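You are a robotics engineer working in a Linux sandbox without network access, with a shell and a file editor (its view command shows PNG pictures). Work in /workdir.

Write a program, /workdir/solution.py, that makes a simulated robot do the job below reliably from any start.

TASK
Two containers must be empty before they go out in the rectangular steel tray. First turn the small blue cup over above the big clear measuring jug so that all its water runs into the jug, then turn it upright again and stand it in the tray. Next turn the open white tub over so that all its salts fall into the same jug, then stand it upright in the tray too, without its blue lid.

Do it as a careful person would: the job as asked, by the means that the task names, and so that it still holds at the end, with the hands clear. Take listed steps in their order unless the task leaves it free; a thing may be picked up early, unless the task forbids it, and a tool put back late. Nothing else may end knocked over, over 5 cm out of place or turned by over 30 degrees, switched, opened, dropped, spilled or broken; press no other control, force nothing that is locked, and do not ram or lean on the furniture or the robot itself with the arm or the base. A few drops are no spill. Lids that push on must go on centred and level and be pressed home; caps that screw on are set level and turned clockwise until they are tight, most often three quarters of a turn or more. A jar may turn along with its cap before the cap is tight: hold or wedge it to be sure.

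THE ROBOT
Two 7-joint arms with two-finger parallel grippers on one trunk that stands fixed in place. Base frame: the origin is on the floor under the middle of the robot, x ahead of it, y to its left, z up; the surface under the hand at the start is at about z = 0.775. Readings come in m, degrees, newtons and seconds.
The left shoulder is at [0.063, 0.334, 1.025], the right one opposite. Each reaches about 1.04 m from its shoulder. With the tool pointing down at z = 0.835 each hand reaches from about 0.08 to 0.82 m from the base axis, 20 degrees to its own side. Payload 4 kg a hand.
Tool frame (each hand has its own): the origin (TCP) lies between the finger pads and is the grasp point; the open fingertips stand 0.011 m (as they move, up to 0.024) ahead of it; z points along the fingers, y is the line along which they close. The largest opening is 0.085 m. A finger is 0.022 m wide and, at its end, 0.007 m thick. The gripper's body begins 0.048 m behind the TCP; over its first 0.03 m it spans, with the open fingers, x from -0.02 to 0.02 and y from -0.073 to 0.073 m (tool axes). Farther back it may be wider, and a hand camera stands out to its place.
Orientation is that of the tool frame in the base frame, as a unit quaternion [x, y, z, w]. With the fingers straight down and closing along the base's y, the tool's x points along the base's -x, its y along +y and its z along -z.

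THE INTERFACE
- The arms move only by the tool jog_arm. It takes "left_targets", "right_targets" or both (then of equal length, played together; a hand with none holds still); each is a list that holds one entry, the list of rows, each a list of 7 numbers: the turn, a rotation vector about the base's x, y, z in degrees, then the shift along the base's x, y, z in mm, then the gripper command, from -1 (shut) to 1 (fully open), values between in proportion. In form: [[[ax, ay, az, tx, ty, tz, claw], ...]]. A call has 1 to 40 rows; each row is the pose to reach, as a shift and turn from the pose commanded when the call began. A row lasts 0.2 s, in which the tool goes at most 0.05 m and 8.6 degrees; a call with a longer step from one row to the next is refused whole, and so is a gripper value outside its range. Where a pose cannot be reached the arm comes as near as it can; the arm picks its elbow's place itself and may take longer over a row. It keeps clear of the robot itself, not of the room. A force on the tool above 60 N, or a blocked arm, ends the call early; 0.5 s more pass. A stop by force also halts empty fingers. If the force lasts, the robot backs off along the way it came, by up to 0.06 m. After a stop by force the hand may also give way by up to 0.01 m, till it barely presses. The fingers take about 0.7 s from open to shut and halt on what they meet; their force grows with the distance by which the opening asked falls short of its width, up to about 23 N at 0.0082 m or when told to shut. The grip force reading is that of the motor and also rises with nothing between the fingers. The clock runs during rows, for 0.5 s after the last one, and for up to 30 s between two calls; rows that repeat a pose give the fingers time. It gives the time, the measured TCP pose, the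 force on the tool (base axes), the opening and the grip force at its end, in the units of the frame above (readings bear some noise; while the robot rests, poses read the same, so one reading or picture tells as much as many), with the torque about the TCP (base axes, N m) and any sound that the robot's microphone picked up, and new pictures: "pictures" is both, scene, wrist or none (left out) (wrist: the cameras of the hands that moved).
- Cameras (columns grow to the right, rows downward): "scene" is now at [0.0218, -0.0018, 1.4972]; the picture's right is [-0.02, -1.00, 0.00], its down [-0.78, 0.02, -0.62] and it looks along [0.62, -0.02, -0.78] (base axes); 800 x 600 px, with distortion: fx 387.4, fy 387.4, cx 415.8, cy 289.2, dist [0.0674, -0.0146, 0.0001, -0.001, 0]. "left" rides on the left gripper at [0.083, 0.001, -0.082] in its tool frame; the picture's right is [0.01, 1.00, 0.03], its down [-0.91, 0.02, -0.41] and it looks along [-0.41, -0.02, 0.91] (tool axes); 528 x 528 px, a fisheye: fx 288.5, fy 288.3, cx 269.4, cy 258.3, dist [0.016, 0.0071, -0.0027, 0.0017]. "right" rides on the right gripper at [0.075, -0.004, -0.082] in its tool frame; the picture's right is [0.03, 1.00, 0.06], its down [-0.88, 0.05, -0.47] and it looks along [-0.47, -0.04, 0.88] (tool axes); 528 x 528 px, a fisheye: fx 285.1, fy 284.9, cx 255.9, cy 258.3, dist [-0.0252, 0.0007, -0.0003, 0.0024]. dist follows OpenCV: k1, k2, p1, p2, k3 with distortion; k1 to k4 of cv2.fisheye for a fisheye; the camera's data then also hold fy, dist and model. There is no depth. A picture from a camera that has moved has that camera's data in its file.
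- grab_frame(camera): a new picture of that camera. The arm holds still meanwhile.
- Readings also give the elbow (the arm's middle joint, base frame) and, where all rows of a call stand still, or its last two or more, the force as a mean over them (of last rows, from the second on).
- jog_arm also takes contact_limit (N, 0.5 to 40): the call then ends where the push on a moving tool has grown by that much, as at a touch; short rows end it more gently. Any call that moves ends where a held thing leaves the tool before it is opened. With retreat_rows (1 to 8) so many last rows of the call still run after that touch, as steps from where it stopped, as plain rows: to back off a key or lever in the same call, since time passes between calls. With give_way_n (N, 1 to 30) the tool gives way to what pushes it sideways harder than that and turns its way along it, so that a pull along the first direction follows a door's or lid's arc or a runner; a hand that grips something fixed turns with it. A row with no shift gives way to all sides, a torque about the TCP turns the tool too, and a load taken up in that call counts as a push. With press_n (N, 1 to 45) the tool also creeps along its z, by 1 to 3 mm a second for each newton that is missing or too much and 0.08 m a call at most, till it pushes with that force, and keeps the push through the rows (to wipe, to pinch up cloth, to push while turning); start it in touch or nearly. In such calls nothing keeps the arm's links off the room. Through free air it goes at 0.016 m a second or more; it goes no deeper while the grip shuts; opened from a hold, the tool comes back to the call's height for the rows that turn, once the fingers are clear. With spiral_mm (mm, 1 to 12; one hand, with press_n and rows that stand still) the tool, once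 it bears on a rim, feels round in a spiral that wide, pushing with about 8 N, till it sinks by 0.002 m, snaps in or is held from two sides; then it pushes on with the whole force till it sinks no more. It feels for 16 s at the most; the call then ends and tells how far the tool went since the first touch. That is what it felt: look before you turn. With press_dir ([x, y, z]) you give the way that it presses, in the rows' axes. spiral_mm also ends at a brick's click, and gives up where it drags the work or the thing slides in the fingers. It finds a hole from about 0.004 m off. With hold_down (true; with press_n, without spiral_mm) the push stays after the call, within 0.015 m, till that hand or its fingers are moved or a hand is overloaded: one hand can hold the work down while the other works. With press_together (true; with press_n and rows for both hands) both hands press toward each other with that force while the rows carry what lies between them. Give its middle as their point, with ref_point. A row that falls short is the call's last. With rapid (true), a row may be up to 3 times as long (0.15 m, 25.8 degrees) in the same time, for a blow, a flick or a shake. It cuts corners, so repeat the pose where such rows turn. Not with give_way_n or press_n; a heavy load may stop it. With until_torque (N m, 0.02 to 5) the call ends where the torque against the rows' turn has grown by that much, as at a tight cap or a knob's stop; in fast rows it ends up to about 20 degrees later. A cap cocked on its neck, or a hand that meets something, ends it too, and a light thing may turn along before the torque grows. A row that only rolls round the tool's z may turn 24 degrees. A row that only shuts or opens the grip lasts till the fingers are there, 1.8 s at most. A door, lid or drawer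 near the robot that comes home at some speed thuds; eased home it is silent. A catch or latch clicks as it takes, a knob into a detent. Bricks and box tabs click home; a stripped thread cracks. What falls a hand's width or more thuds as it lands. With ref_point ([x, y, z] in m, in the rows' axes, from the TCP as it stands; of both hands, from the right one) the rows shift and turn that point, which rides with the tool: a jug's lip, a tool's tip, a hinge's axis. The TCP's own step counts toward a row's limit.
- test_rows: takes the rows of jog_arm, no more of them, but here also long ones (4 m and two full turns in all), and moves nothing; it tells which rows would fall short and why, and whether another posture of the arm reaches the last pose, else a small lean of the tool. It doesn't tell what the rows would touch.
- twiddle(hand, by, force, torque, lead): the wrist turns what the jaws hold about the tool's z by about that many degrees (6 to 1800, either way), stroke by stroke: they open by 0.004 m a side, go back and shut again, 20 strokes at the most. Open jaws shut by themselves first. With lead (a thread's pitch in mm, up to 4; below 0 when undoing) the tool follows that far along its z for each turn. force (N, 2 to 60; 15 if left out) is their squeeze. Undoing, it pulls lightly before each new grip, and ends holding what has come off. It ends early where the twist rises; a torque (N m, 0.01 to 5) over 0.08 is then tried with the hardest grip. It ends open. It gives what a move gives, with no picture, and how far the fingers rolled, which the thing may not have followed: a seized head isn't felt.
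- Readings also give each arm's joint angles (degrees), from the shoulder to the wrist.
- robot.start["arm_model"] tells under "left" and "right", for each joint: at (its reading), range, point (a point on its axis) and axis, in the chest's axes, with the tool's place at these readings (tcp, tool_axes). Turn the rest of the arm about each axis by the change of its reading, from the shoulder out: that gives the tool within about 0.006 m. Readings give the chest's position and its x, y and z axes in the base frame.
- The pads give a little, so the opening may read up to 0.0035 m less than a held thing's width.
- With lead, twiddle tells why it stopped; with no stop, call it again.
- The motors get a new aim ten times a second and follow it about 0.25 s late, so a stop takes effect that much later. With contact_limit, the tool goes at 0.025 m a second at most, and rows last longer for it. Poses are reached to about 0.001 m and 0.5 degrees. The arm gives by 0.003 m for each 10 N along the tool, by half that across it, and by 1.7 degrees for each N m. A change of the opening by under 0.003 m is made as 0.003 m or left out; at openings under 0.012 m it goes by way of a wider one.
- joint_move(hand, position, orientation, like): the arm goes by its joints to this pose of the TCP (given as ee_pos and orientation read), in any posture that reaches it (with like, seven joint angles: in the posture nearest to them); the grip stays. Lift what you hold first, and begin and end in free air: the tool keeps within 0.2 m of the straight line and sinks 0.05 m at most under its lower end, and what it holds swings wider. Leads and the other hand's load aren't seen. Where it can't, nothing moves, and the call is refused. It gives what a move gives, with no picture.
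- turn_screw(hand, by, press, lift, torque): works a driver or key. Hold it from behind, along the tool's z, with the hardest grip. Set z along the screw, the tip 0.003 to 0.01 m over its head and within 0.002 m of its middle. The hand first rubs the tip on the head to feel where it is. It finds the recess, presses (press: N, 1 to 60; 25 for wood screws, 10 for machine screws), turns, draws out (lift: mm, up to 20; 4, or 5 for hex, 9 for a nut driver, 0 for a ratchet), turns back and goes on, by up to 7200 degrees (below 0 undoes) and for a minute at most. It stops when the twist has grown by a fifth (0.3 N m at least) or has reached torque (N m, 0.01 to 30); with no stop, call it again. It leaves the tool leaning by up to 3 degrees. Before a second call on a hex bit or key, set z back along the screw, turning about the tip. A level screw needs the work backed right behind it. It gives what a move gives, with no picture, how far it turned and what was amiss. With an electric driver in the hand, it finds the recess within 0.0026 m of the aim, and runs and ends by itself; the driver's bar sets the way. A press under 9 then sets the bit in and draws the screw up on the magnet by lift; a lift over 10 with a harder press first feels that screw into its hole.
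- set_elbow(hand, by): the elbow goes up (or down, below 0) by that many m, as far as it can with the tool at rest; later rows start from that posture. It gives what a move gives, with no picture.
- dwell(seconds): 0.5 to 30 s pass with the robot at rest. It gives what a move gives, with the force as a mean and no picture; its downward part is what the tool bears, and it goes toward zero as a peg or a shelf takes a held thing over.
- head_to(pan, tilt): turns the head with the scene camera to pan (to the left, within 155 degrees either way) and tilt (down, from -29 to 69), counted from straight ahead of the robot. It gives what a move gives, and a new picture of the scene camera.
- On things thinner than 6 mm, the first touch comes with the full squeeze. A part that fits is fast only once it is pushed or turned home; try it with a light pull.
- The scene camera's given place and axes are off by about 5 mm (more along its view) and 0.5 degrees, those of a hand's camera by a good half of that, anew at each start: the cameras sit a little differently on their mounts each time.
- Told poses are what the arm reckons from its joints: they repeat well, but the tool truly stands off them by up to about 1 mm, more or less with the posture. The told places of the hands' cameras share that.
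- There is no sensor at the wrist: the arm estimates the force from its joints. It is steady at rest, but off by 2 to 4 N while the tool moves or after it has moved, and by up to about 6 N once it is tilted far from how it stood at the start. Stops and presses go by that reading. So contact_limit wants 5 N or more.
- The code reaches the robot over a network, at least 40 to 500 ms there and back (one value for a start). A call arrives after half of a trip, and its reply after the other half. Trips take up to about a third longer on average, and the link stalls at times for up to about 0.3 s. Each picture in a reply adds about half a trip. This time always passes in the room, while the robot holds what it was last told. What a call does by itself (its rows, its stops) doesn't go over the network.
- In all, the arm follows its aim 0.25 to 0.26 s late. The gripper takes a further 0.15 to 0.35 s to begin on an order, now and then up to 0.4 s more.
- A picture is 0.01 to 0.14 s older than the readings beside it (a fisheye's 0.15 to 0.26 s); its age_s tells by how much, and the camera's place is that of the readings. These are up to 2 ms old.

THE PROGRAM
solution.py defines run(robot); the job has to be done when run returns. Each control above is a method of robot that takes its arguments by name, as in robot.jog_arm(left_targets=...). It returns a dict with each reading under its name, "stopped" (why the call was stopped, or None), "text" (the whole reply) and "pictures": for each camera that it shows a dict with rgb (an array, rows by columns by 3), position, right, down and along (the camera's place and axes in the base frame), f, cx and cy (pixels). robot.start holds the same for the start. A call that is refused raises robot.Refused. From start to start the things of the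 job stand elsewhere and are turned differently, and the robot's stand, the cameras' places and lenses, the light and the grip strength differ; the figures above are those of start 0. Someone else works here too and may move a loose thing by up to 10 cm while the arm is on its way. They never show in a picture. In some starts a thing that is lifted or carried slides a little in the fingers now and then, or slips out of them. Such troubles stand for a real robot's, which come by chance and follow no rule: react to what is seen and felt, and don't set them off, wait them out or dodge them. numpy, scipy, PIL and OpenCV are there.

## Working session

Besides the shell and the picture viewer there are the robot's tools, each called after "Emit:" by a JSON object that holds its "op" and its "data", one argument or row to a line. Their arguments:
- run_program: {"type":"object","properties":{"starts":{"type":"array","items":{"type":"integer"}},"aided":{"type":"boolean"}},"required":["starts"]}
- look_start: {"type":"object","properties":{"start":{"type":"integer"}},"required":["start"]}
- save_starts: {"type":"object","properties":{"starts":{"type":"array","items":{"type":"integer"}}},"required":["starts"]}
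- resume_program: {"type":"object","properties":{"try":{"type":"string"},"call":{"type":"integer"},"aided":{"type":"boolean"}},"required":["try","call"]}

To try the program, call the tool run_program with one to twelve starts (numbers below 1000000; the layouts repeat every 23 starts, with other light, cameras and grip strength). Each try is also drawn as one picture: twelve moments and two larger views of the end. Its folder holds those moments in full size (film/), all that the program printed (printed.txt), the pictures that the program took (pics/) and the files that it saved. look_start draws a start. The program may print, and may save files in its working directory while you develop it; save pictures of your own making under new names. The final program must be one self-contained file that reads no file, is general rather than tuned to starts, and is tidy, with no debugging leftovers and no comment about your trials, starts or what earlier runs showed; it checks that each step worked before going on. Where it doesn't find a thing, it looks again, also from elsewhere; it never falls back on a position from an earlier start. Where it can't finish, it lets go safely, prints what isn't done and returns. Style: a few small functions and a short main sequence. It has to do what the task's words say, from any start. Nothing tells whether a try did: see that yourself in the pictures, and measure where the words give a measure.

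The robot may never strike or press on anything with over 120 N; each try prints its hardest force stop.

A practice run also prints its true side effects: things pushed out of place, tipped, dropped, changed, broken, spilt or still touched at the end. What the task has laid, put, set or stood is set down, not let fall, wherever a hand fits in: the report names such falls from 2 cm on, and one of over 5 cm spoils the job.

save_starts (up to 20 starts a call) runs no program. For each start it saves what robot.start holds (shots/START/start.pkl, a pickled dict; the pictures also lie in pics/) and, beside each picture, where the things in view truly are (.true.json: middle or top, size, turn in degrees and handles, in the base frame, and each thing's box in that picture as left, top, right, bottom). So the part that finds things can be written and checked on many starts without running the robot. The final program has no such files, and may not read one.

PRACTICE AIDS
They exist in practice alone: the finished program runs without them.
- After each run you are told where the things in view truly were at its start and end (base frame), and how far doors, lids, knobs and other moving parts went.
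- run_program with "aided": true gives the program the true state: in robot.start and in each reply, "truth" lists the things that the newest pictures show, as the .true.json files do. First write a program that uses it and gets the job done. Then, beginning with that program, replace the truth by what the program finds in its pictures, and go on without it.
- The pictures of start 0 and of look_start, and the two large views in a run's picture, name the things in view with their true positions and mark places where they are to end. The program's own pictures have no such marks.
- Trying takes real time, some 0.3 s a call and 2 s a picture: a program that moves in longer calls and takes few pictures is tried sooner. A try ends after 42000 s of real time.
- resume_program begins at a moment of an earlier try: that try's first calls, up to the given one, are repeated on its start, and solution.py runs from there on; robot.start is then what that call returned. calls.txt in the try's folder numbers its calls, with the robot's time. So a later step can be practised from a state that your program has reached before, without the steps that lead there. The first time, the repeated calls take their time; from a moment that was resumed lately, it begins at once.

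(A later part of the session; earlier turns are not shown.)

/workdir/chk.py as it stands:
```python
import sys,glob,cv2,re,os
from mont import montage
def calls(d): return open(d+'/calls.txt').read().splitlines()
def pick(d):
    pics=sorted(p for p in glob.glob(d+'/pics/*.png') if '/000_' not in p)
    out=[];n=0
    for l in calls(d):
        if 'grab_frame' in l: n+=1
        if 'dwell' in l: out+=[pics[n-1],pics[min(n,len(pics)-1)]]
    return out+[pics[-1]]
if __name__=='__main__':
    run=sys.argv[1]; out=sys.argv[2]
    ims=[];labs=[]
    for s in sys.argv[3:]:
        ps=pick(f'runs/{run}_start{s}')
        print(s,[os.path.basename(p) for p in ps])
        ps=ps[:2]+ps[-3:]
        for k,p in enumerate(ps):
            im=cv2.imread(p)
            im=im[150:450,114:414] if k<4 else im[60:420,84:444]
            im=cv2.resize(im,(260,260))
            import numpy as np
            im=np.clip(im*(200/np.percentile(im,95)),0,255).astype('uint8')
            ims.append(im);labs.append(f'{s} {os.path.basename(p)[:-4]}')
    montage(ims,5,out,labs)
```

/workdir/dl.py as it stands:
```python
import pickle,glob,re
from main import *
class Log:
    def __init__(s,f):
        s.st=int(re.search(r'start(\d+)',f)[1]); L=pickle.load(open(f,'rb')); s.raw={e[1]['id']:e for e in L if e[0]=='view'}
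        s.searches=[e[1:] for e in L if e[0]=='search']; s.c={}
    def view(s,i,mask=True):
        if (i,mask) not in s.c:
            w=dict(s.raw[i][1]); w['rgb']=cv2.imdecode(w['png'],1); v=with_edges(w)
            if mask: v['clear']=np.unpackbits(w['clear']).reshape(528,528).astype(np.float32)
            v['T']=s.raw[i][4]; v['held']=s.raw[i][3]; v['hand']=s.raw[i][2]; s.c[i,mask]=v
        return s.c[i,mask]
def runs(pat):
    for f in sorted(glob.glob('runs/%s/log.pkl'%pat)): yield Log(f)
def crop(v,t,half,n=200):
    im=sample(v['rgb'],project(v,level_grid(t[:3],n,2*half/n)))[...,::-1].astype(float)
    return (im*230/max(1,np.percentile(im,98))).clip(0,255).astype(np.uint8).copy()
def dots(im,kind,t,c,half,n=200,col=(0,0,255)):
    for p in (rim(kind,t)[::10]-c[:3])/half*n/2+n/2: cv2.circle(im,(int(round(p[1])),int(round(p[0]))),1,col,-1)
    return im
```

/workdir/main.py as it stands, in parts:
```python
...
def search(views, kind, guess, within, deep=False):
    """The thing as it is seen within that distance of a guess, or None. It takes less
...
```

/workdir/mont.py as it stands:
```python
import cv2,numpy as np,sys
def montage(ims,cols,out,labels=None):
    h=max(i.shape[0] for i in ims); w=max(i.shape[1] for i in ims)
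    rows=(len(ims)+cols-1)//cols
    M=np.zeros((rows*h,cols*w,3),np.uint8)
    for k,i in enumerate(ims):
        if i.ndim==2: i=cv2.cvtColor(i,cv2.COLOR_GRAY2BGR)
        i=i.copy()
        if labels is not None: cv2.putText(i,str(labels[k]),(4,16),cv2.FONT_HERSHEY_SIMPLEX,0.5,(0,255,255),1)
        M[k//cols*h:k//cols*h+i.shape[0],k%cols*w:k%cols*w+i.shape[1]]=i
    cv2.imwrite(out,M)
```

View /workdir/v/a.png

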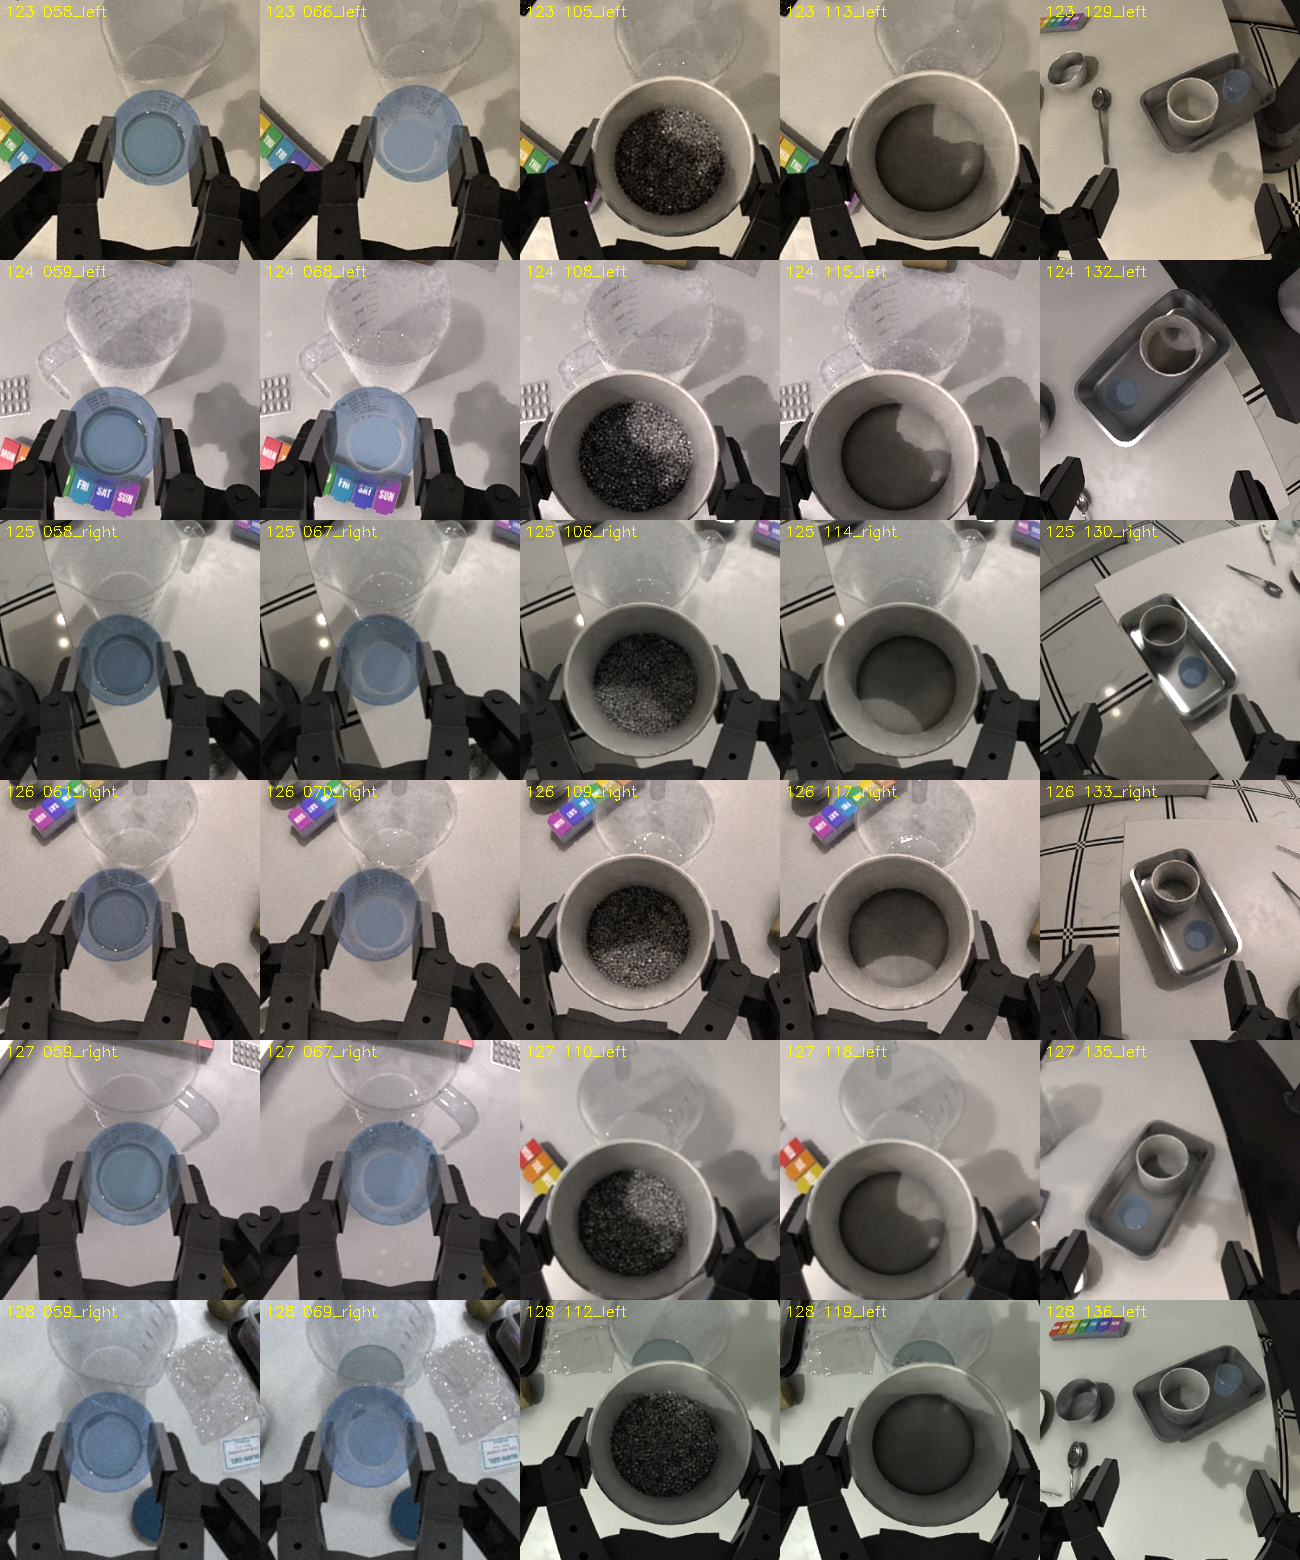

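View /workdir/v/b.png

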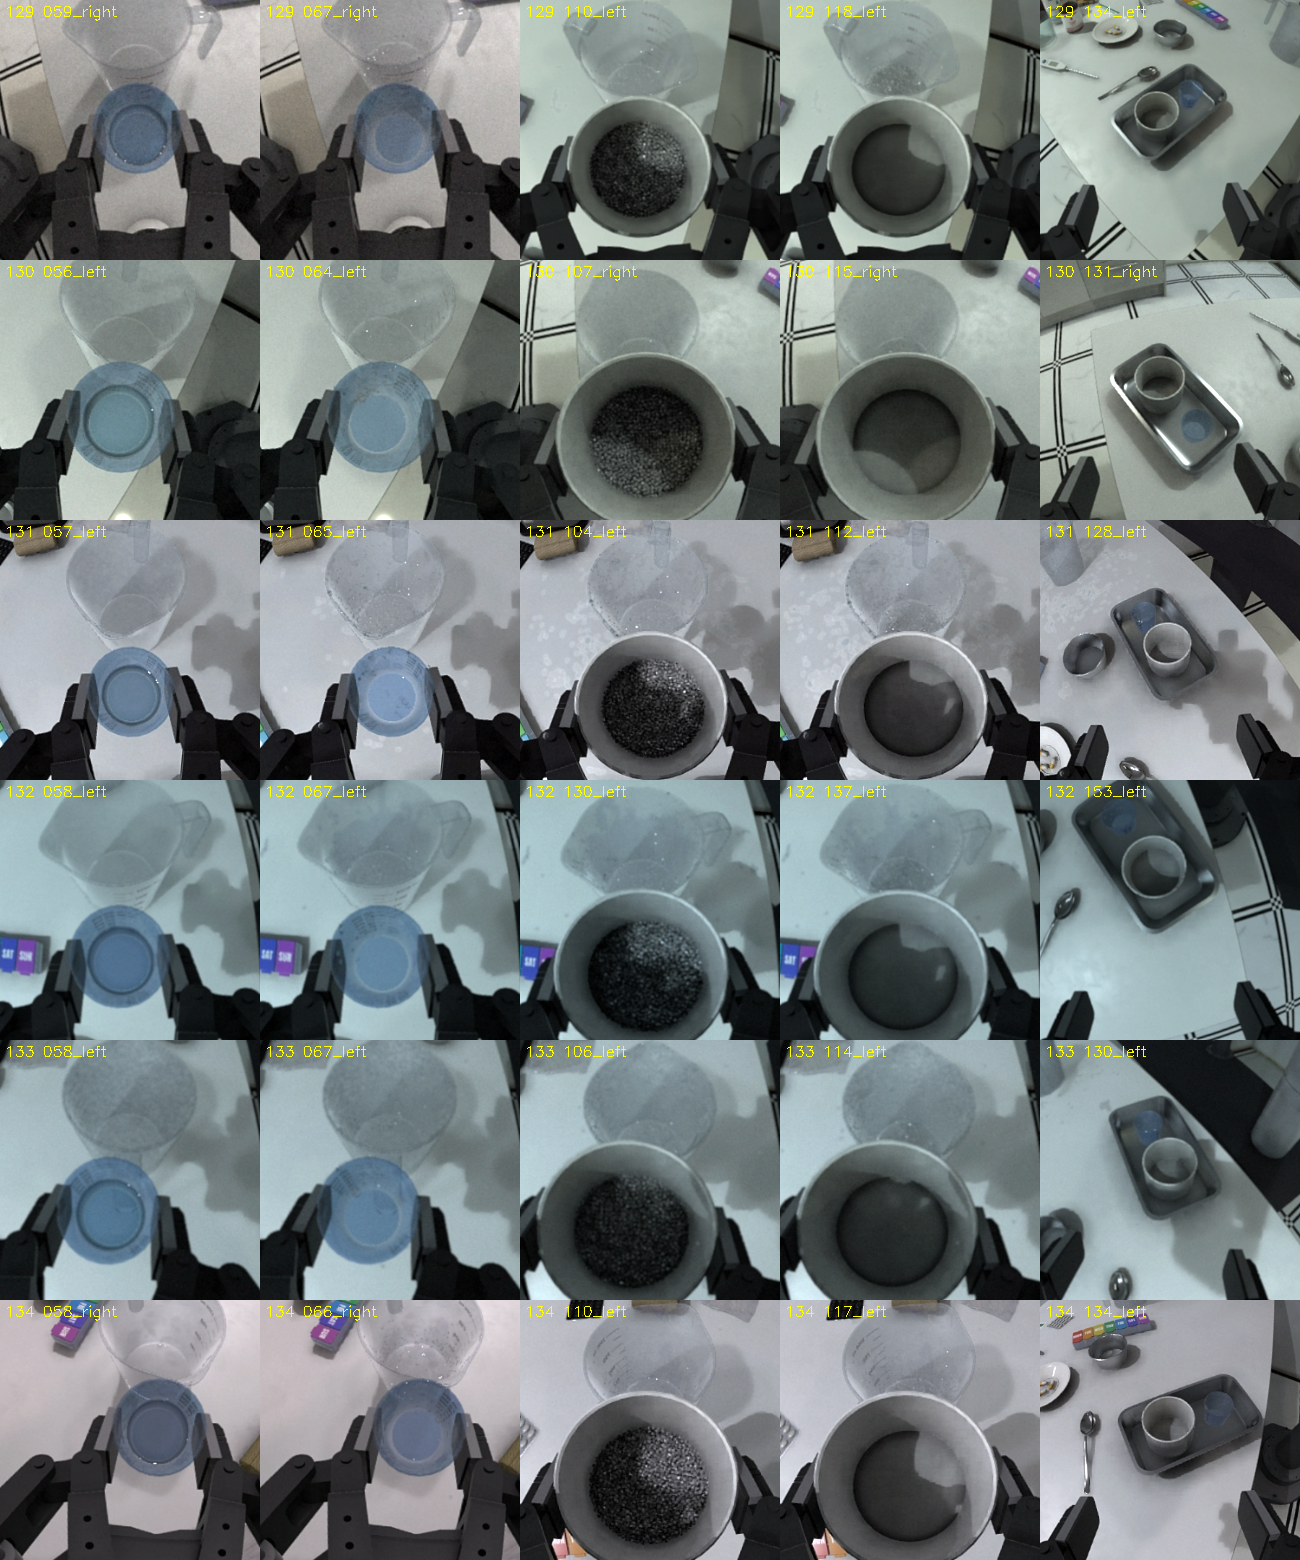

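```bash
cd /workdir && ls; python - <<'E'
import glob,re,collections,os
L=collections.defaultdict(list)
for d in sorted(glob.glob('runs/*')):
    m=re.search(r'start(\d+)',d)
    if m: L[int(m.group(1))%23].append(os.path.basename(d).replace('_start',':'))
    else: print(d)
for k in sorted(L): print(k,' '.join(L[k]))
E
cat t16.py | head -30; cat runs/022_start132/calls.txt | awk '{printf "%s:%s:%s  ", $1,$2,$4}' | fold -w 220 | tail -7
```

```text
E.pkl
R.npy
a.txt
agree0.7.pkl
agree0.pkl
all.pkl
b.txt
base.py
cam.py
chk.py
data.py
devlog.py
dl.py
drops.py
dry.py
e5.py
e6.py
exp2.py
exp3.py
exp4.py
fk.py
gs.py
gt.py
held.py
jug.pkl
lay.py
layouts.pkl
m1.py
m2.py
main.py
main_old.py
main_v1.py
main_v2.py
main_v3.py
main_v4.py
main_v5.py
mb.py
mock.py
mont.py
nv.sh
pics
prep.py
runs
shots
solution.py
start0
sv.py
t1.py
t10.py
t11.py
t12.py
t13.py
t14.py
t15.py
t16.py
t17.py
t18.py
t19.py
t2.py
t20.py
t21.py
t22.py
t23.py
t24.py
t25.py
t26.py
t27.py
t28.py
t29.py
t3.py
t30.py
t31.py
t32.py
t33.py
t34.py
t35.py
t36.py
t37.py
t38.py
t39.py
t4.py
t40.py
t41.py
t42.py
t43.py
t44.py
t5.py
t6.py
t7.py
t8.py
t9.py
trace0.pkl
truth.py
v
v1.py
vis.py
wt.py
0 003:0 004:0 005:0 006:0 007:0 008:0 011:69 018:92 021:115
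1 008:1 010:24 011:70 018:93 021:116
2 008:2 011:71 014:71 017:71 018:94 019:71 019:94 020:94 021:117
3 008:3 010:26 011:72 018:95 021:118
4 008:4 010:27 011:73 014:73 018:96 021:119
5 008:5 010:28 011:74 018:97 019:97 020:97 021:120
6 008:6 010:29 011:6 018:98 019:98 021:121
7 008:7 010:30 011:7 018:99 021:122
8 008:8 011:77 018:100 022:123
9 008:9 011:78 013:78 014:78 018:101 022:124
10 008:10 010:33 011:79 020:102 022:125
11 008:11 009:57 010:34 011:80 020:103 022:126
12 009:12 014:81 020:104 022:127
13 009:13 010:36 014:82 020:105 022:128
14 009:14 010:37 012:14 014:83 020:106 022:129
15 009:15 010:38 014:84 017:84 020:107 022:130
16 009:16 014:85 015:85 016:85 017:85 020:108 022:131
17 009:17 014:86 019:86 020:109 022:132
18 009:18 014:87 017:87 020:110 022:133
19 009:19 010:42 014:88 019:88 021:111 022:134
20 009:20 014:89 021:112
21 009:21 018:90 020:90 021:113
22 009:22 018:91 021:114
import sys
from dl import *
from mont import montage
ims=[];lab=[]
for a in sys.argv[2:]:
    r,ids=a.split(':'); L=Log('runs/%s/log.pkl'%r)
    for i in ids.split(','):
        im=L.view(int(i))['rgb'][...,::-1].astype(float); im=(im*235/np.percentile(im,98)).clip(0,255).astype(np.uint8)
        ims.append(cv2.resize(im[20:380,84:444],None,fx=1.6,fy=1.6,interpolation=cv2.INTER_CUBIC)); lab.append(r[-2:]+':'+i)
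montage(ims,int(sys.argv[1]),'v/a.png',lab)
03.2:dwell  50:108.0:jog_arm  51:109.7:jog_arm  52:110.0:grab_frame  53:111.2:test_rows  54:114.3:jog_arm  55:116.2:set_elbow  56:116.6:test_rows  57:117.8:jog_arm  58:118.2:grab_frame  59:121.0:jog_arm  60:125.8:jog_arm
  61:127.5:jog_arm  62:129.4:jog_arm  63:131.2:jog_arm  64:131.6:grab_frame  65:132.8:test_rows  66:137.4:jog_arm  67:139.4:set_elbow  68:139.7:test_rows  69:141.0:jog_arm  70:141.3:grab_frame  71:143.6:jog_arm  72:143.9
:grab_frame  73:145.5:jog_arm  74:145.8:grab_frame  75:147.4:jog_arm  76:151.4:jog_arm  77:153.3:jog_arm  78:154.6:jog_arm  79:155.0:grab_frame  80:156.4:test_rows  81:158.4:jog_arm  82:160.0:jog_arm  83:161.8:jog_arm  8
4:163.7:jog_arm  85:164.6:test_rows  86:166.9:jog_arm  87:168.4:set_elbow  88:168.8:test_rows  89:170.0:jog_arm  90:170.4:grab_frame  91:172.6:jog_arm  92:173.0:grab_frame  93:174.5:jog_arm  94:174.8:grab_frame  95:176.4
:jog_arm  96:180.5:jog_arm  97:182.2:jog_arm  98:183.5:jog_arm  99:183.8:grab_frame  100:184.7:test_rows  101:188.7:jog_arm  102:189.9:set_elbow  103:190.3:test_rows  104:191.5:jog_arm  105:191.8:grab_frame  106:194.2:jo
g_arm  107:200.6:jog_arm  108:202.9:dwell  109:207.8:jog_arm  110:209.5:jog_arm  111:209.9:grab_frame  112:210.7:test_rows  113:214.1:jog_arm  114:216.8:set_elbow  115:217.2:test_rows  116:218.5:jog_arm  117:218.9:grab_f
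rame  118:221.6:jog_arm  119:226.0:jog_arm  120:227.6:jog_arm  121:229.5:jog_arm  122:231.4:jog_arm  123:231.8:grab_frame  124:233.3:jog_arm  125:233.6:grab_frame  126:236.2:jog_arm  
```

```bash
cd /workdir && python - <<'E'
import cv2,numpy as np
from mont import montage
ims=[];labs=[]
for s,ps in ((124,['068_left','108_left','115_left']),(131,['057_left','065_left','104_left'])):
    for p in ps:
        im=cv2.imread(f'runs/022_start{s}/pics/{p}.png')[70:330,130:390]
        im=cv2.resize(im,None,fx=2,fy=2,interpolation=cv2.INTER_CUBIC).astype(float)
        m=np.median(im); im=np.clip((im-m)*2.2*128/m+150,0,255).astype('uint8')
        ims.append(im);labs.append(f'{s} {p}')
montage(ims,3,'v/a.png',labs)
E
```

```text
(no output)
```

View /workdir/v/a.png

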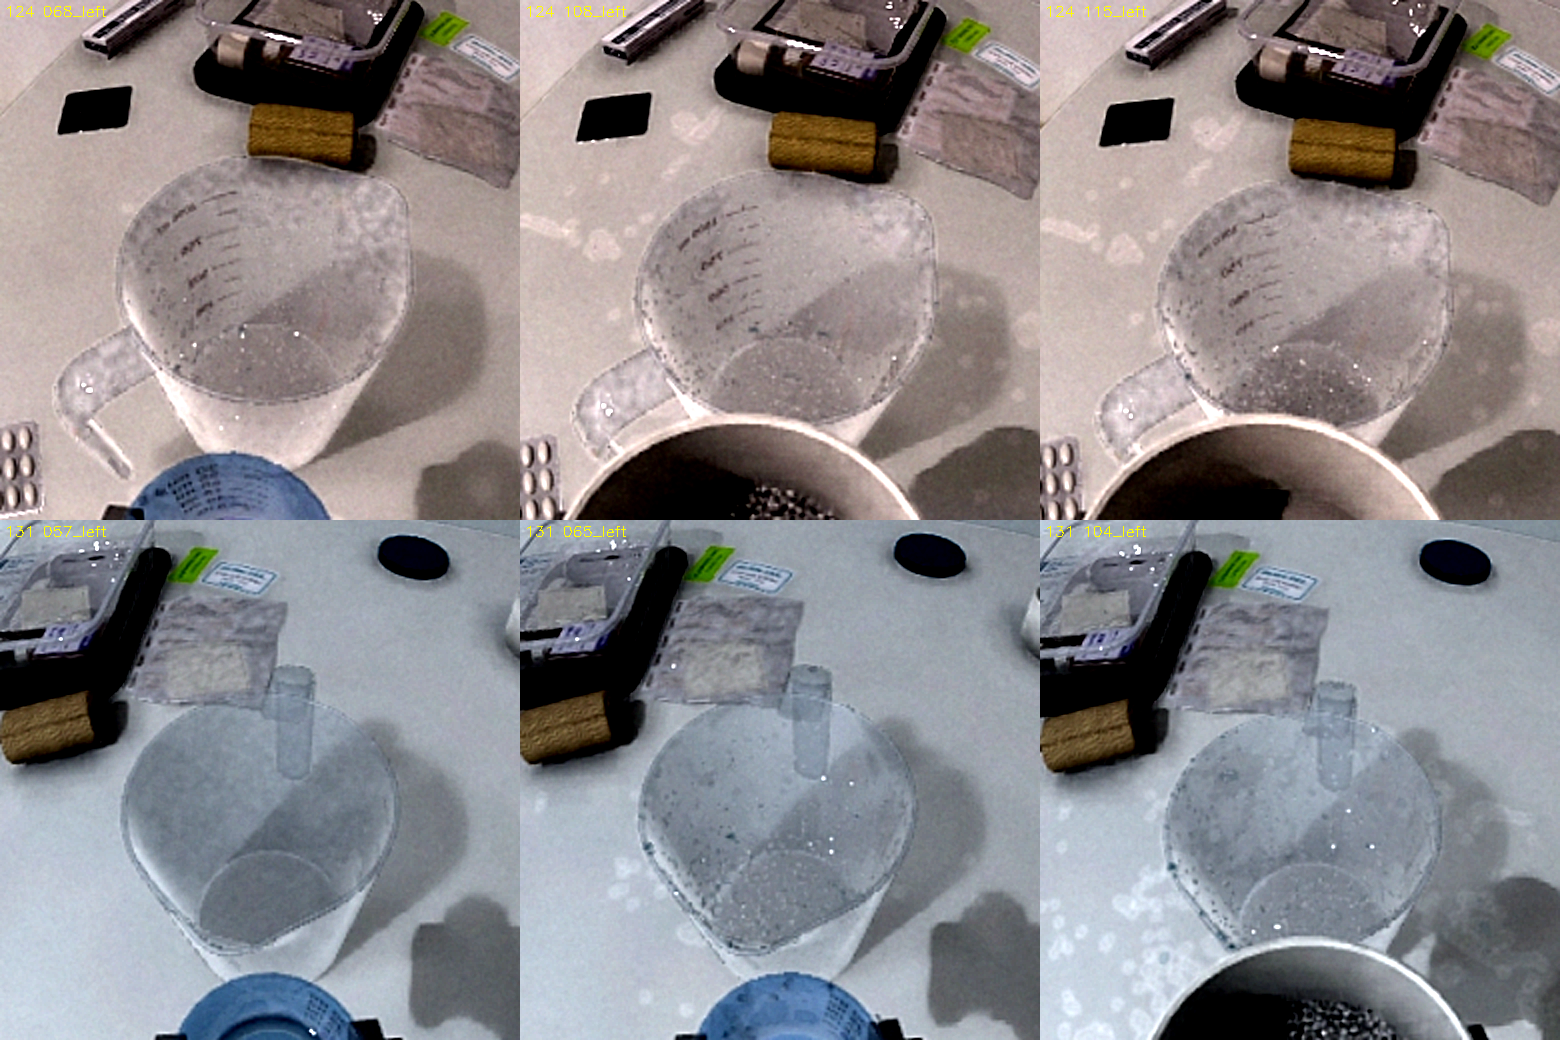

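```bash
cd /workdir; for r in 013_start78 015_start85 016_start85; do echo "=== $r $(wc -l < runs/$r/solution.py) lines; last call: $(tail -1 runs/$r/calls.txt)"; head -c 600 runs/$r/printed.txt; done; echo; echo "--- 013 vs 011"; diff runs/011_start78/solution.py runs/013_start78/solution.py | tail -60; echo "--- 015 vs 014"; diff runs/014_start85/solution.py runs/015_start85/solution.py | tail -60; echo "--- 016 vs 015"; diff runs/015_start85/solution.py runs/016_start85/solution.py | tail -60
```

```text
=== 013_start78 766 lines; last call: 71 115.0 s jog_arm
=== 015_start85 704 lines; last call: 51 98.8 s jog_arm
Traceback (most recent call last):
  File "solution.py", line 693, in run
    c.hand='right'; c.move(pose([.5,-.25,1.1],aim(55,50)),pose([.455,-.225,.9],aim(60,25)),pose([.455,-.225,.765],aim(60,15)))
                    ~~~~~~^^^^^^^^^^^^^^^^^^^^^^^^^^^^^^^^^^^^^^^^^^^^^^^^^^^^^^^^^^^^^^^^^^^^^^^^^^^^^^^^^^^^^^^^^^^^^^^^^^^^
  File "solution.py", line 351, in move
    raise Troub=== 016_start85 704 lines; last call: 70 129.6 s grab_frame
48 105.5 10.6
66 110.2 15.3
78 113.0 31.6
90 116.0 30.3
102 118.9 28.7
dwell 39.9
dwell 39.4
dwell 39.5

--- 013 vs 011
>         print(f"Not done: the {kind} is not", "in the tray" if kind in cell.emptied else "emptied")
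631a696
>     a=(*a,'@%d'%(_tm.time()-_C.setdefault('t0',_tm.time())))
658c723
< _fit,_search,_look,_init,_contents,_options,_run=fit,search,Cell.look,Cell.__init__,contents,options,run
---
> _fit,_search,_look,_init,_fingers,_options,_run,_edges=fit,search,Cell.look,Cell.__init__,in_fingers,options,run,with_edges
660a726,727
> def with_edges(view,shading):
>     v=_edges(view,shading); v['id']=_C['id']=_C.get('id',-1)+1; v['T']=dict(_T); _C.setdefault('V',[]).append(v); return v
663,665c730,735
<     q,b=max(F,key=itemgetter(0)); q2=max([f[0] for f in F if apart(f[1],b)>.012],default=0); t=_true(kind)
<     _note('SEARCH',kind,'deep'*deep,[v['id'] for v in views],'%.2f/%.2f'%(q,q2),'NONE'*(r is None),b.round(3),'moved',(1000*(b-guess)[:3]).round(1),*(['err',(1000*(b[:3]-t[0])).round(1),'tilt',t[1]] if t else []))
<     _LOG.append(('search',[v['id'] for v in views],kind,guess.copy(),within,deep,b.copy(),q,t))
---
>     q,b=max(F,key=itemgetter(0))
>     if r is not None: q,b=[f for f in F if f[1] is r][0]
>     q2=max([f[0] for f in F if apart(f[1],b)>.012],default=0); t=_true(kind); _C['q']=q,q2
>     if not deep:
>         _note('SEARCH',kind,[v['id'] for v in views],'%.2f/%.2f'%(q,q2),'NONE'*(r is None),b.round(3),'moved',(1000*(b-guess)[:3]).round(1),*(['err',(1000*(b[:3]-t[0])).round(1),'tilt',t[1]] if t else []))
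>         _LOG.append(('search',[v['id'] for v in views],kind,guess.copy(),within,deep,b.copy(),q,t))
668,674c738,744
<     V=_look(s,*p,**k)
<     for v in V:
<         v['id']=_C['id']=_C.get('id',-1)+1
<         w={a:b for a,b in v.items() if a not in('grey','blue','rgb')}
<         w['png']=cv2.imencode('.png',v['rgb'])[1]; w['clear']=np.packbits(v['grey'][...,2]>0)
<         _LOG.append(('view',w,s.hand,s.held,dict(_T)))
<     return V
---
>     _C['V']=[]; held=s.held
>     try: return _look(s,*p,**k)
>     finally:
>         for v in _C['V']:
>             w={a:b for a,b in v.items() if a not in('grey','blue','rgb','clear','T')}
>             w['png']=cv2.imencode('.png',v['rgb'])[1]; w['clear']=np.packbits(v['clear']>0)
>             _LOG.append(('view',w,s.hand,held,v['T']))
677,680c747,753
< def contents(v,k,t):
<     r=_contents(v,k,t); _note('CONTENTS',k,'%.4f'%r,'grasp',(1000*aim(0)@_C['cell'].grasp).round(1)); return r
< def options(cell,hand,kind,step):
<     r=_options(cell,hand,kind,step); _note('OPTIONS',hand,kind,step.kind,[('%.2f'%c,int(round(heading(w[0][:3,2])))) for c,w in r[:3]]); return r
---
> def in_fingers(v,k,grasp,scale):
>     try: g,full=_fingers(v,k,grasp,scale)
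>     except Trouble: _note('HOLD',k,v['id'],'%.2f/%.2f'%_C['q'],'NONE'); raise
>     t=_true(k)
>     _note('HOLD',k,v['id'],'%.2f/%.2f'%_C['q'],'FULL' if full else 'empty','grasp',(1000*aim(0)@g).round(1),*(['err',(1000*(carried(v['tool'],g)-t[0])).round(1),'tilt',t[1]] if t else [])); return g,full
> def options(cell,kind,step):
>     r=_options(cell,kind,step); _note('OPTIONS',cell.hand,kind,step.kind,[('%.2f'%c,int(round(heading(w[0][:3,2])))) for c,w in r[:3]]); return r
684a758,766
> 
> _move=Cell.move
> def _dry(s,*g,**k):
>     if not k.get('rapid'): _move(s,*g,**k)
> Cell.move=_dry
> _f2=in_fingers
> def in_fingers(*a): return _f2(*a)[0],False
> _l2=left_to_do
> def left_to_do(cell): return [k for k in _l2(cell) if k=='cup']
--- 015 vs 014
<             return r
<         return call
< def _true(kind):
<     t=_T.get(_NAMES[kind])
<     if not t: return None
<     p=np.array(t.get('centre',t.get('top')),float)
<     if kind=='jug': p-=0.016*_C['cell'].scale*turn('Z',t['yaw'])[:,0]
<     if kind!='tray': p[2]=t['foot_top_z'][1]
<     return p,t.get('tilt',0)
< _fit,_search,_look,_init,_fingers,_options,_run,_edges=fit,search,Cell.look,Cell.__init__,in_fingers,options,run,with_edges
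< def fit(*a,**k):
<     r=_fit(*a,**k); _C.setdefault('fits',[]).append(r); return r
< def with_edges(view,shading):
<     v=_edges(view,shading); v['id']=_C['id']=_C.get('id',-1)+1; v['T']=dict(_T); _C.setdefault('V',[]).append(v); return v
< def search(views,kind,guess,within,deep=False):
<     _C['fits']=[]; r=_search(views,kind,guess,within,deep); F=_C['fits']
<     q,b=max(F,key=itemgetter(0))
<     if r is not None: q,b=[f for f in F if f[1] is r][0]
<     q2=max([f[0] for f in F if apart(f[1],b)>.012],default=0); t=_true(kind); _C['q']=q,q2
<     if not deep:
<         _note('SEARCH',kind,[v['id'] for v in views],'%.2f/%.2f'%(q,q2),'NONE'*(r is None),b.round(3),'moved',(1000*(b-guess)[:3]).round(1),*(['err',(1000*(b[:3]-t[0])).round(1),'tilt',t[1]] if t else []))
<         _LOG.append(('search',[v['id'] for v in views],kind,guess.copy(),within,deep,b.copy(),q,t))
<     return r
< def _lk(s,*p,**k):
<     _C['V']=[]; held=s.held
<     try: return _look(s,*p,**k)
<     finally:
<         for v in _C['V']:
<             w={a:b for a,b in v.items() if a not in('grey','blue','rgb','clear','T')}
<             w['png']=cv2.imencode('.png',v['rgb'])[1]; w['clear']=np.packbits(v['clear']>0)
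<             _LOG.append(('view',w,s.hand,held,v['T']))
< def _in(s,r): _init(s,r); _C['cell']=s
< Cell.look,Cell.__init__=_lk,_in
< def in_fingers(v,k,grasp,scale):
<     try: g,full=_fingers(v,k,grasp,scale)
<     except Trouble: _note('HOLD',k,v['id'],'%.2f/%.2f'%_C['q'],'NONE'); raise
<     t=_true(k)
<     _note('HOLD',k,v['id'],'%.2f/%.2f'%_C['q'],'FULL' if full else 'empty','grasp',(1000*aim(0)@g).round(1),*(['err',(1000*(carried(v['tool'],g)-t[0])).round(1),'tilt',t[1]] if t else [])); return g,full
< def options(cell,kind,step):
<     r=_options(cell,kind,step); _note('OPTIONS',cell.hand,kind,step.kind,[('%.2f'%c,int(round(heading(w[0][:3,2])))) for c,w in r[:3]]); return r
---
> import time as _tm
755,757c692,704
<     try: _run(_Proxy(robot))
<     except Exception: print(_tb.format_exc()[-900:])
<     finally: _pk.dump(_LOG,open('log.pkl','wb'))
---
>     c=Cell(robot); J=np.array([.514,-.1175,.846]); yaw=-84
>     c.hand='right'; c.move(pose([.5,-.25,1.1],aim(55,50)),pose([.455,-.225,.9],aim(60,25)),pose([.455,-.225,.765],aim(60,15)))
>     c.hand='left'; c.asked=.0338; g=np.array([.0124,0,.0165])@aim(0)
>     d=turn('Z',yaw+DIR)[:,0]
>     W=pose(J+OFF*d,turn('Z',yaw))@list(turning_over(g,.021,.041,1,90))
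>     def pic(n):
>         t=_tm.time(); r=robot.grab_frame(camera='right'); cv2.imwrite('s%02d.png'%n,r['pictures']['right']['rgb'][...,::-1])
>     c.move(W[0],step=.025); a=1
>     for b in STOPS:
>         t=_tm.time(); t0=c.now['clock']; c.move(*glide([c.tool,*W[a:b]],.04,RATE if a>5 else 20),rapid=True); a=b; print(6*b,c.now['clock'],round((_tm.time()-t)/(c.now['clock']-t0),1)); pic(b)
>     for i in range(3):
>         t=_tm.time(); robot.dwell(seconds=2); print('dwell',round((_tm.time()-t)/2.5,1)); pic(30+i)
> OFF,DIR,STOPS,RATE=0.04,150,[8,11,13,15,17],3
--- 016 vs 015
693c693
<     c.hand='right'; c.move(pose([.5,-.25,1.1],aim(55,50)),pose([.455,-.225,.9],aim(60,25)),pose([.455,-.225,.765],aim(60,15)))
---
>     c.hand='right'; c.move(pose([.6,-.24,1.1],aim(60,55)),pose([.53,-.26,.92],aim(86,45))); c.lift_elbow(); c.move(pose([.515,-.26,.775],aim(90,15)))
```

```bash
cd /workdir && cat drops.py; for r in 008_start9 011_start78 014_start78 018_start101 022_start124 009_start16 014_start85 017_start85 020_start108 022_start131 018_start94 019_start94 020_start94 021_start117; do echo "$r dwell at: $(grep dwell runs/$r/calls.txt | awk '{printf "%s ", $2}') end: $(tail -1 runs/$r/calls.txt | awk '{print $2}')"; done; cat runs/022_start124/calls.txt | awk '{printf "%s:%s:%s  ", $1,$2,$4}' | fold -w 220 | tail -8
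```

```text
import glob,sys
from mont import *
ims=[]
for d in sys.argv[1:]:
    f=sorted(glob.glob(f'runs/{d}*/pics/*left.png'))[1:]
    a,b=[cv2.imread(x,0).astype(np.float32) for x in (f[0],f[-1])]
    W=np.eye(2,3,dtype=np.float32); m=np.zeros(a.shape,np.uint8); m[:300]=1
    cv2.findTransformECC(a,b,W,cv2.MOTION_AFFINE,(3,50,1e-5),m,3)
    b=cv2.warpAffine(b,W,a.shape,flags=cv2.WARP_INVERSE_MAP|1)
    D=cv2.GaussianBlur(np.log((b+5)/(a+5)),(0,0),0.7); D-=cv2.GaussianBlur(D,(0,0),8)
    ims.append(np.clip(128+1200*D,0,255).astype(np.uint8)[:440])
montage(ims,3,'v/a.png',sys.argv[1:])
008_start9 dwell at:  end: 70.5
011_start78 dwell at: 104.0 193.7  end: 229.6
014_start78 dwell at: 96.1 173.7  end: 211.1
018_start101 dwell at: 88.4 154.0  end: 184.3
022_start124 dwell at: 104.9 179.2  end: 213.5
009_start16 dwell at:  end: 77.7
014_start85 dwell at: 104.6 352.8  end: 625.9
017_start85 dwell at: 91.3  end: 128.0
020_start108 dwell at: 84.6 152.2  end: 180.2
022_start131 dwell at: 90.9 154.2  end: 182.7
018_start94 dwell at: 86.7  end: 372.4
019_start94 dwell at:  end: 154.1
020_start94 dwell at: 86.8 198.1  end: 230.6
021_start117 dwell at: 85.6 160.8  end: 191.1
25:62.2:jog_arm  26:62.7:test_rows  27:66.0:jog_arm  28:67.2:set_elbow  29:67.5:test_rows  30:68.8:jog_arm  31:69.2:grab_frame  32:71.3:jog_arm  33:71.7:grab_frame  34:73.3:jog_arm  35:73.8:grab_frame  36:75.3:jog_arm  3
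7:79.4:jog_arm  38:82.2:jog_arm  39:83.5:jog_arm  40:84.0:grab_frame  41:85.4:test_rows  42:89.7:jog_arm  43:91.0:set_elbow  44:91.3:test_rows  45:92.7:jog_arm  46:93.1:grab_frame  47:96.0:jog_arm  48:102.4:jog_arm  49:1
04.9:dwell  50:109.8:jog_arm  51:111.4:jog_arm  52:111.8:grab_frame  53:113.1:test_rows  54:116.6:jog_arm  55:119.5:set_elbow  56:119.9:test_rows  57:121.2:jog_arm  58:121.6:grab_frame  59:124.5:jog_arm  60:129.7:jog_arm
  61:131.3:jog_arm  62:133.2:jog_arm  63:135.1:jog_arm  64:135.4:grab_frame  65:136.4:test_rows  66:140.9:jog_arm  67:142.6:set_elbow  68:143.0:test_rows  69:144.2:jog_arm  70:144.6:grab_frame  71:146.8:jog_arm  72:147.1
:grab_frame  73:148.8:jog_arm  74:149.2:grab_frame  75:150.8:jog_arm  76:154.9:jog_arm  77:156.8:jog_arm  78:158.1:jog_arm  79:158.4:grab_frame  80:159.8:test_rows  81:164.5:jog_arm  82:165.7:set_elbow  83:166.1:test_row
s  84:167.3:jog_arm  85:167.7:grab_frame  86:170.5:jog_arm  87:176.9:jog_arm  88:179.2:dwell  89:184.0:jog_arm  90:185.7:jog_arm  91:186.1:grab_frame  92:186.9:test_rows  93:190.6:jog_arm  94:193.8:set_elbow  95:194.2:te
st_rows  96:195.4:jog_arm  97:195.8:grab_frame  98:198.2:jog_arm  99:203.2:jog_arm  100:204.9:jog_arm  101:206.8:jog_arm  102:208.7:jog_arm  103:209.1:grab_frame  104:210.6:jog_arm  105:210.9:grab_frame  106:213.5:jog_ar
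m  
```

```bash
cd /workdir && python - <<'E'
import cv2,numpy as np,glob,os
from mont import montage
from chk import pick
def boost(im,g=2.0):
    im=im.astype(float); m=np.median(im); return np.clip((im-m)*g*128/m+150,0,255).astype('uint8')
ims=[];labs=[]
for r in ['011_start78','014_start78','018_start101','020_start108']:
    ps=pick('runs/'+r)
    im=cv2.imread(ps[2])[60:350,115:405]
    ims.append(boost(cv2.resize(im,(390,390),interpolation=cv2.INTER_CUBIC)));labs.append(r+' before tub pour')
for n in (13,17,30,32):
    im=cv2.imread(f'runs/016_start85/s{n:02d}.png')[20:400,74:454]
    ims.append(boost(cv2.resize(im,(390,390)),1.5));labs.append(f'slow wall pour s{n}')
pics=sorted(p for p in glob.glob('runs/022_start132/pics/*.png') if '/000_' not in p)
for p in pics[21:25]:
    im=cv2.imread(p)[60:470,59:469]
    im=np.clip(im*(210/np.percentile(im,95)),0,255).astype('uint8')
    ims.append(cv2.resize(im,(390,390)));labs.append('132 '+os.path.basename(p))
montage(ims,4,'v/a.png',labs)
E
```

```text
(no output)
```

View /workdir/v/a.png

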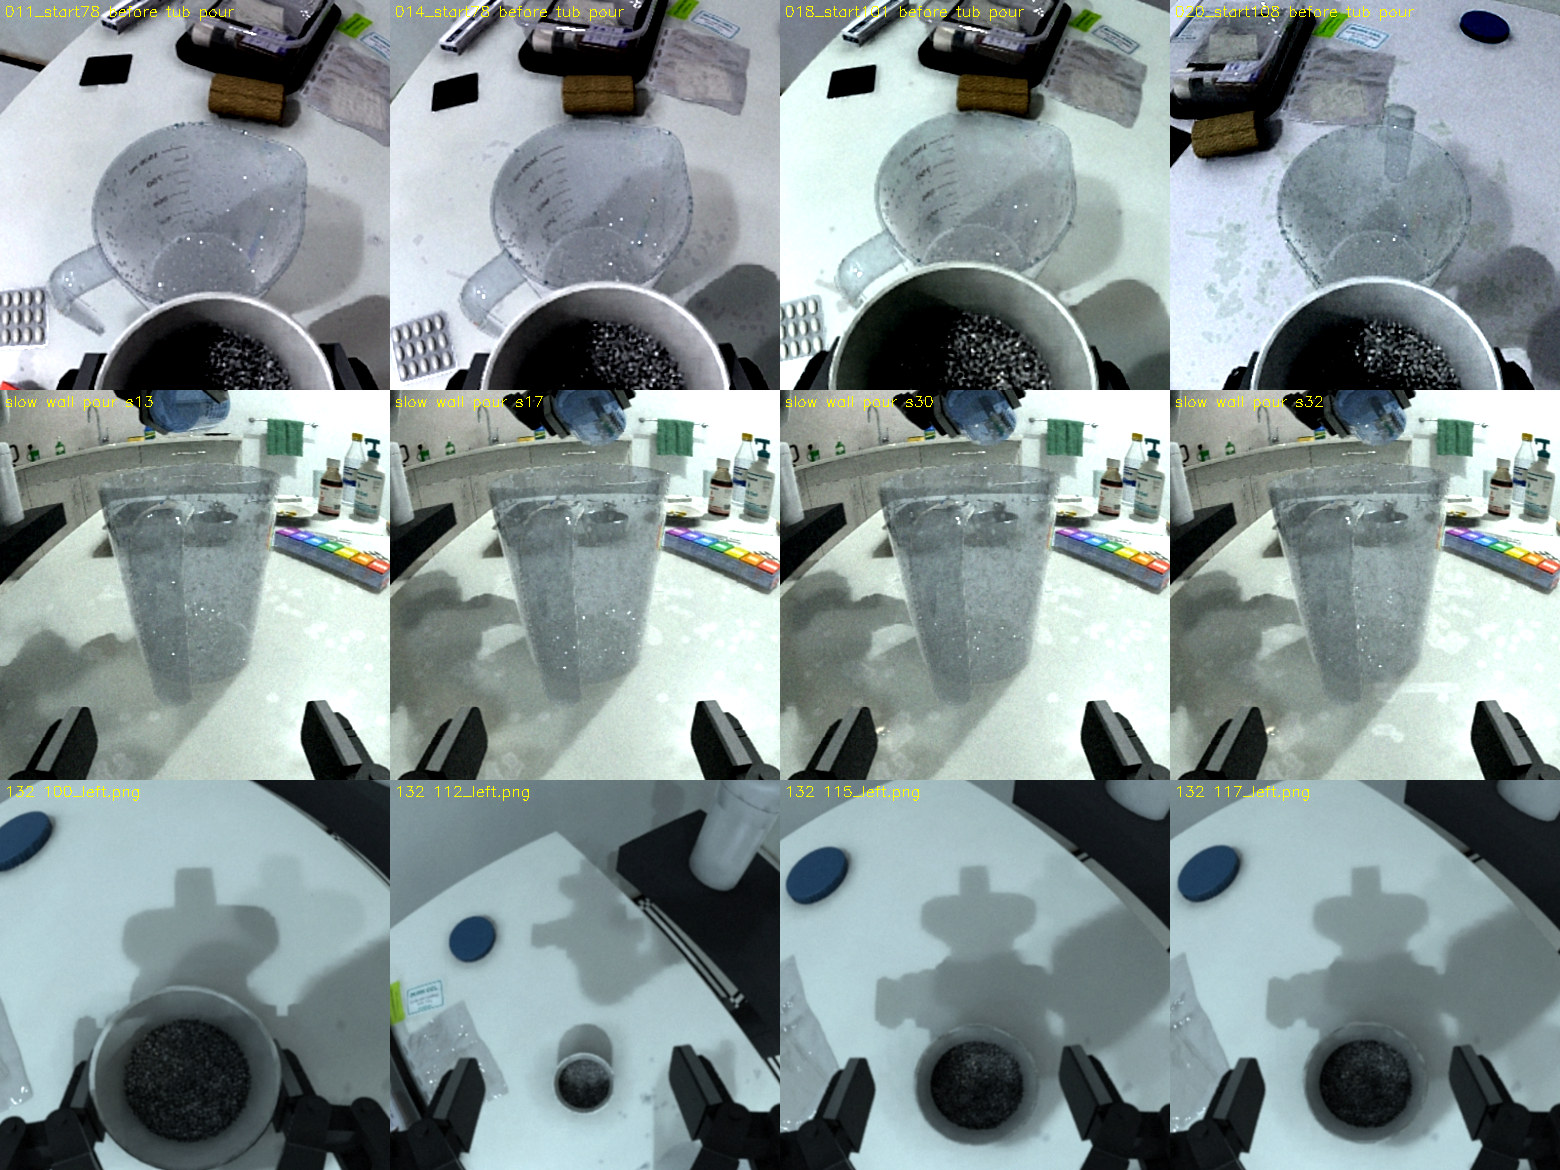

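```bash
cd /workdir && for s in 021_start111 022_start134; do cmp solution.py runs/$s/solution.py && echo "same as $s"; done; grep -nE "truth|open\(|imwrite|imread|pickle|\.load\(" solution.py || echo "no file access, no aids"
```

```text
same as 021_start111
same as 022_start134
no file access, no aids
```

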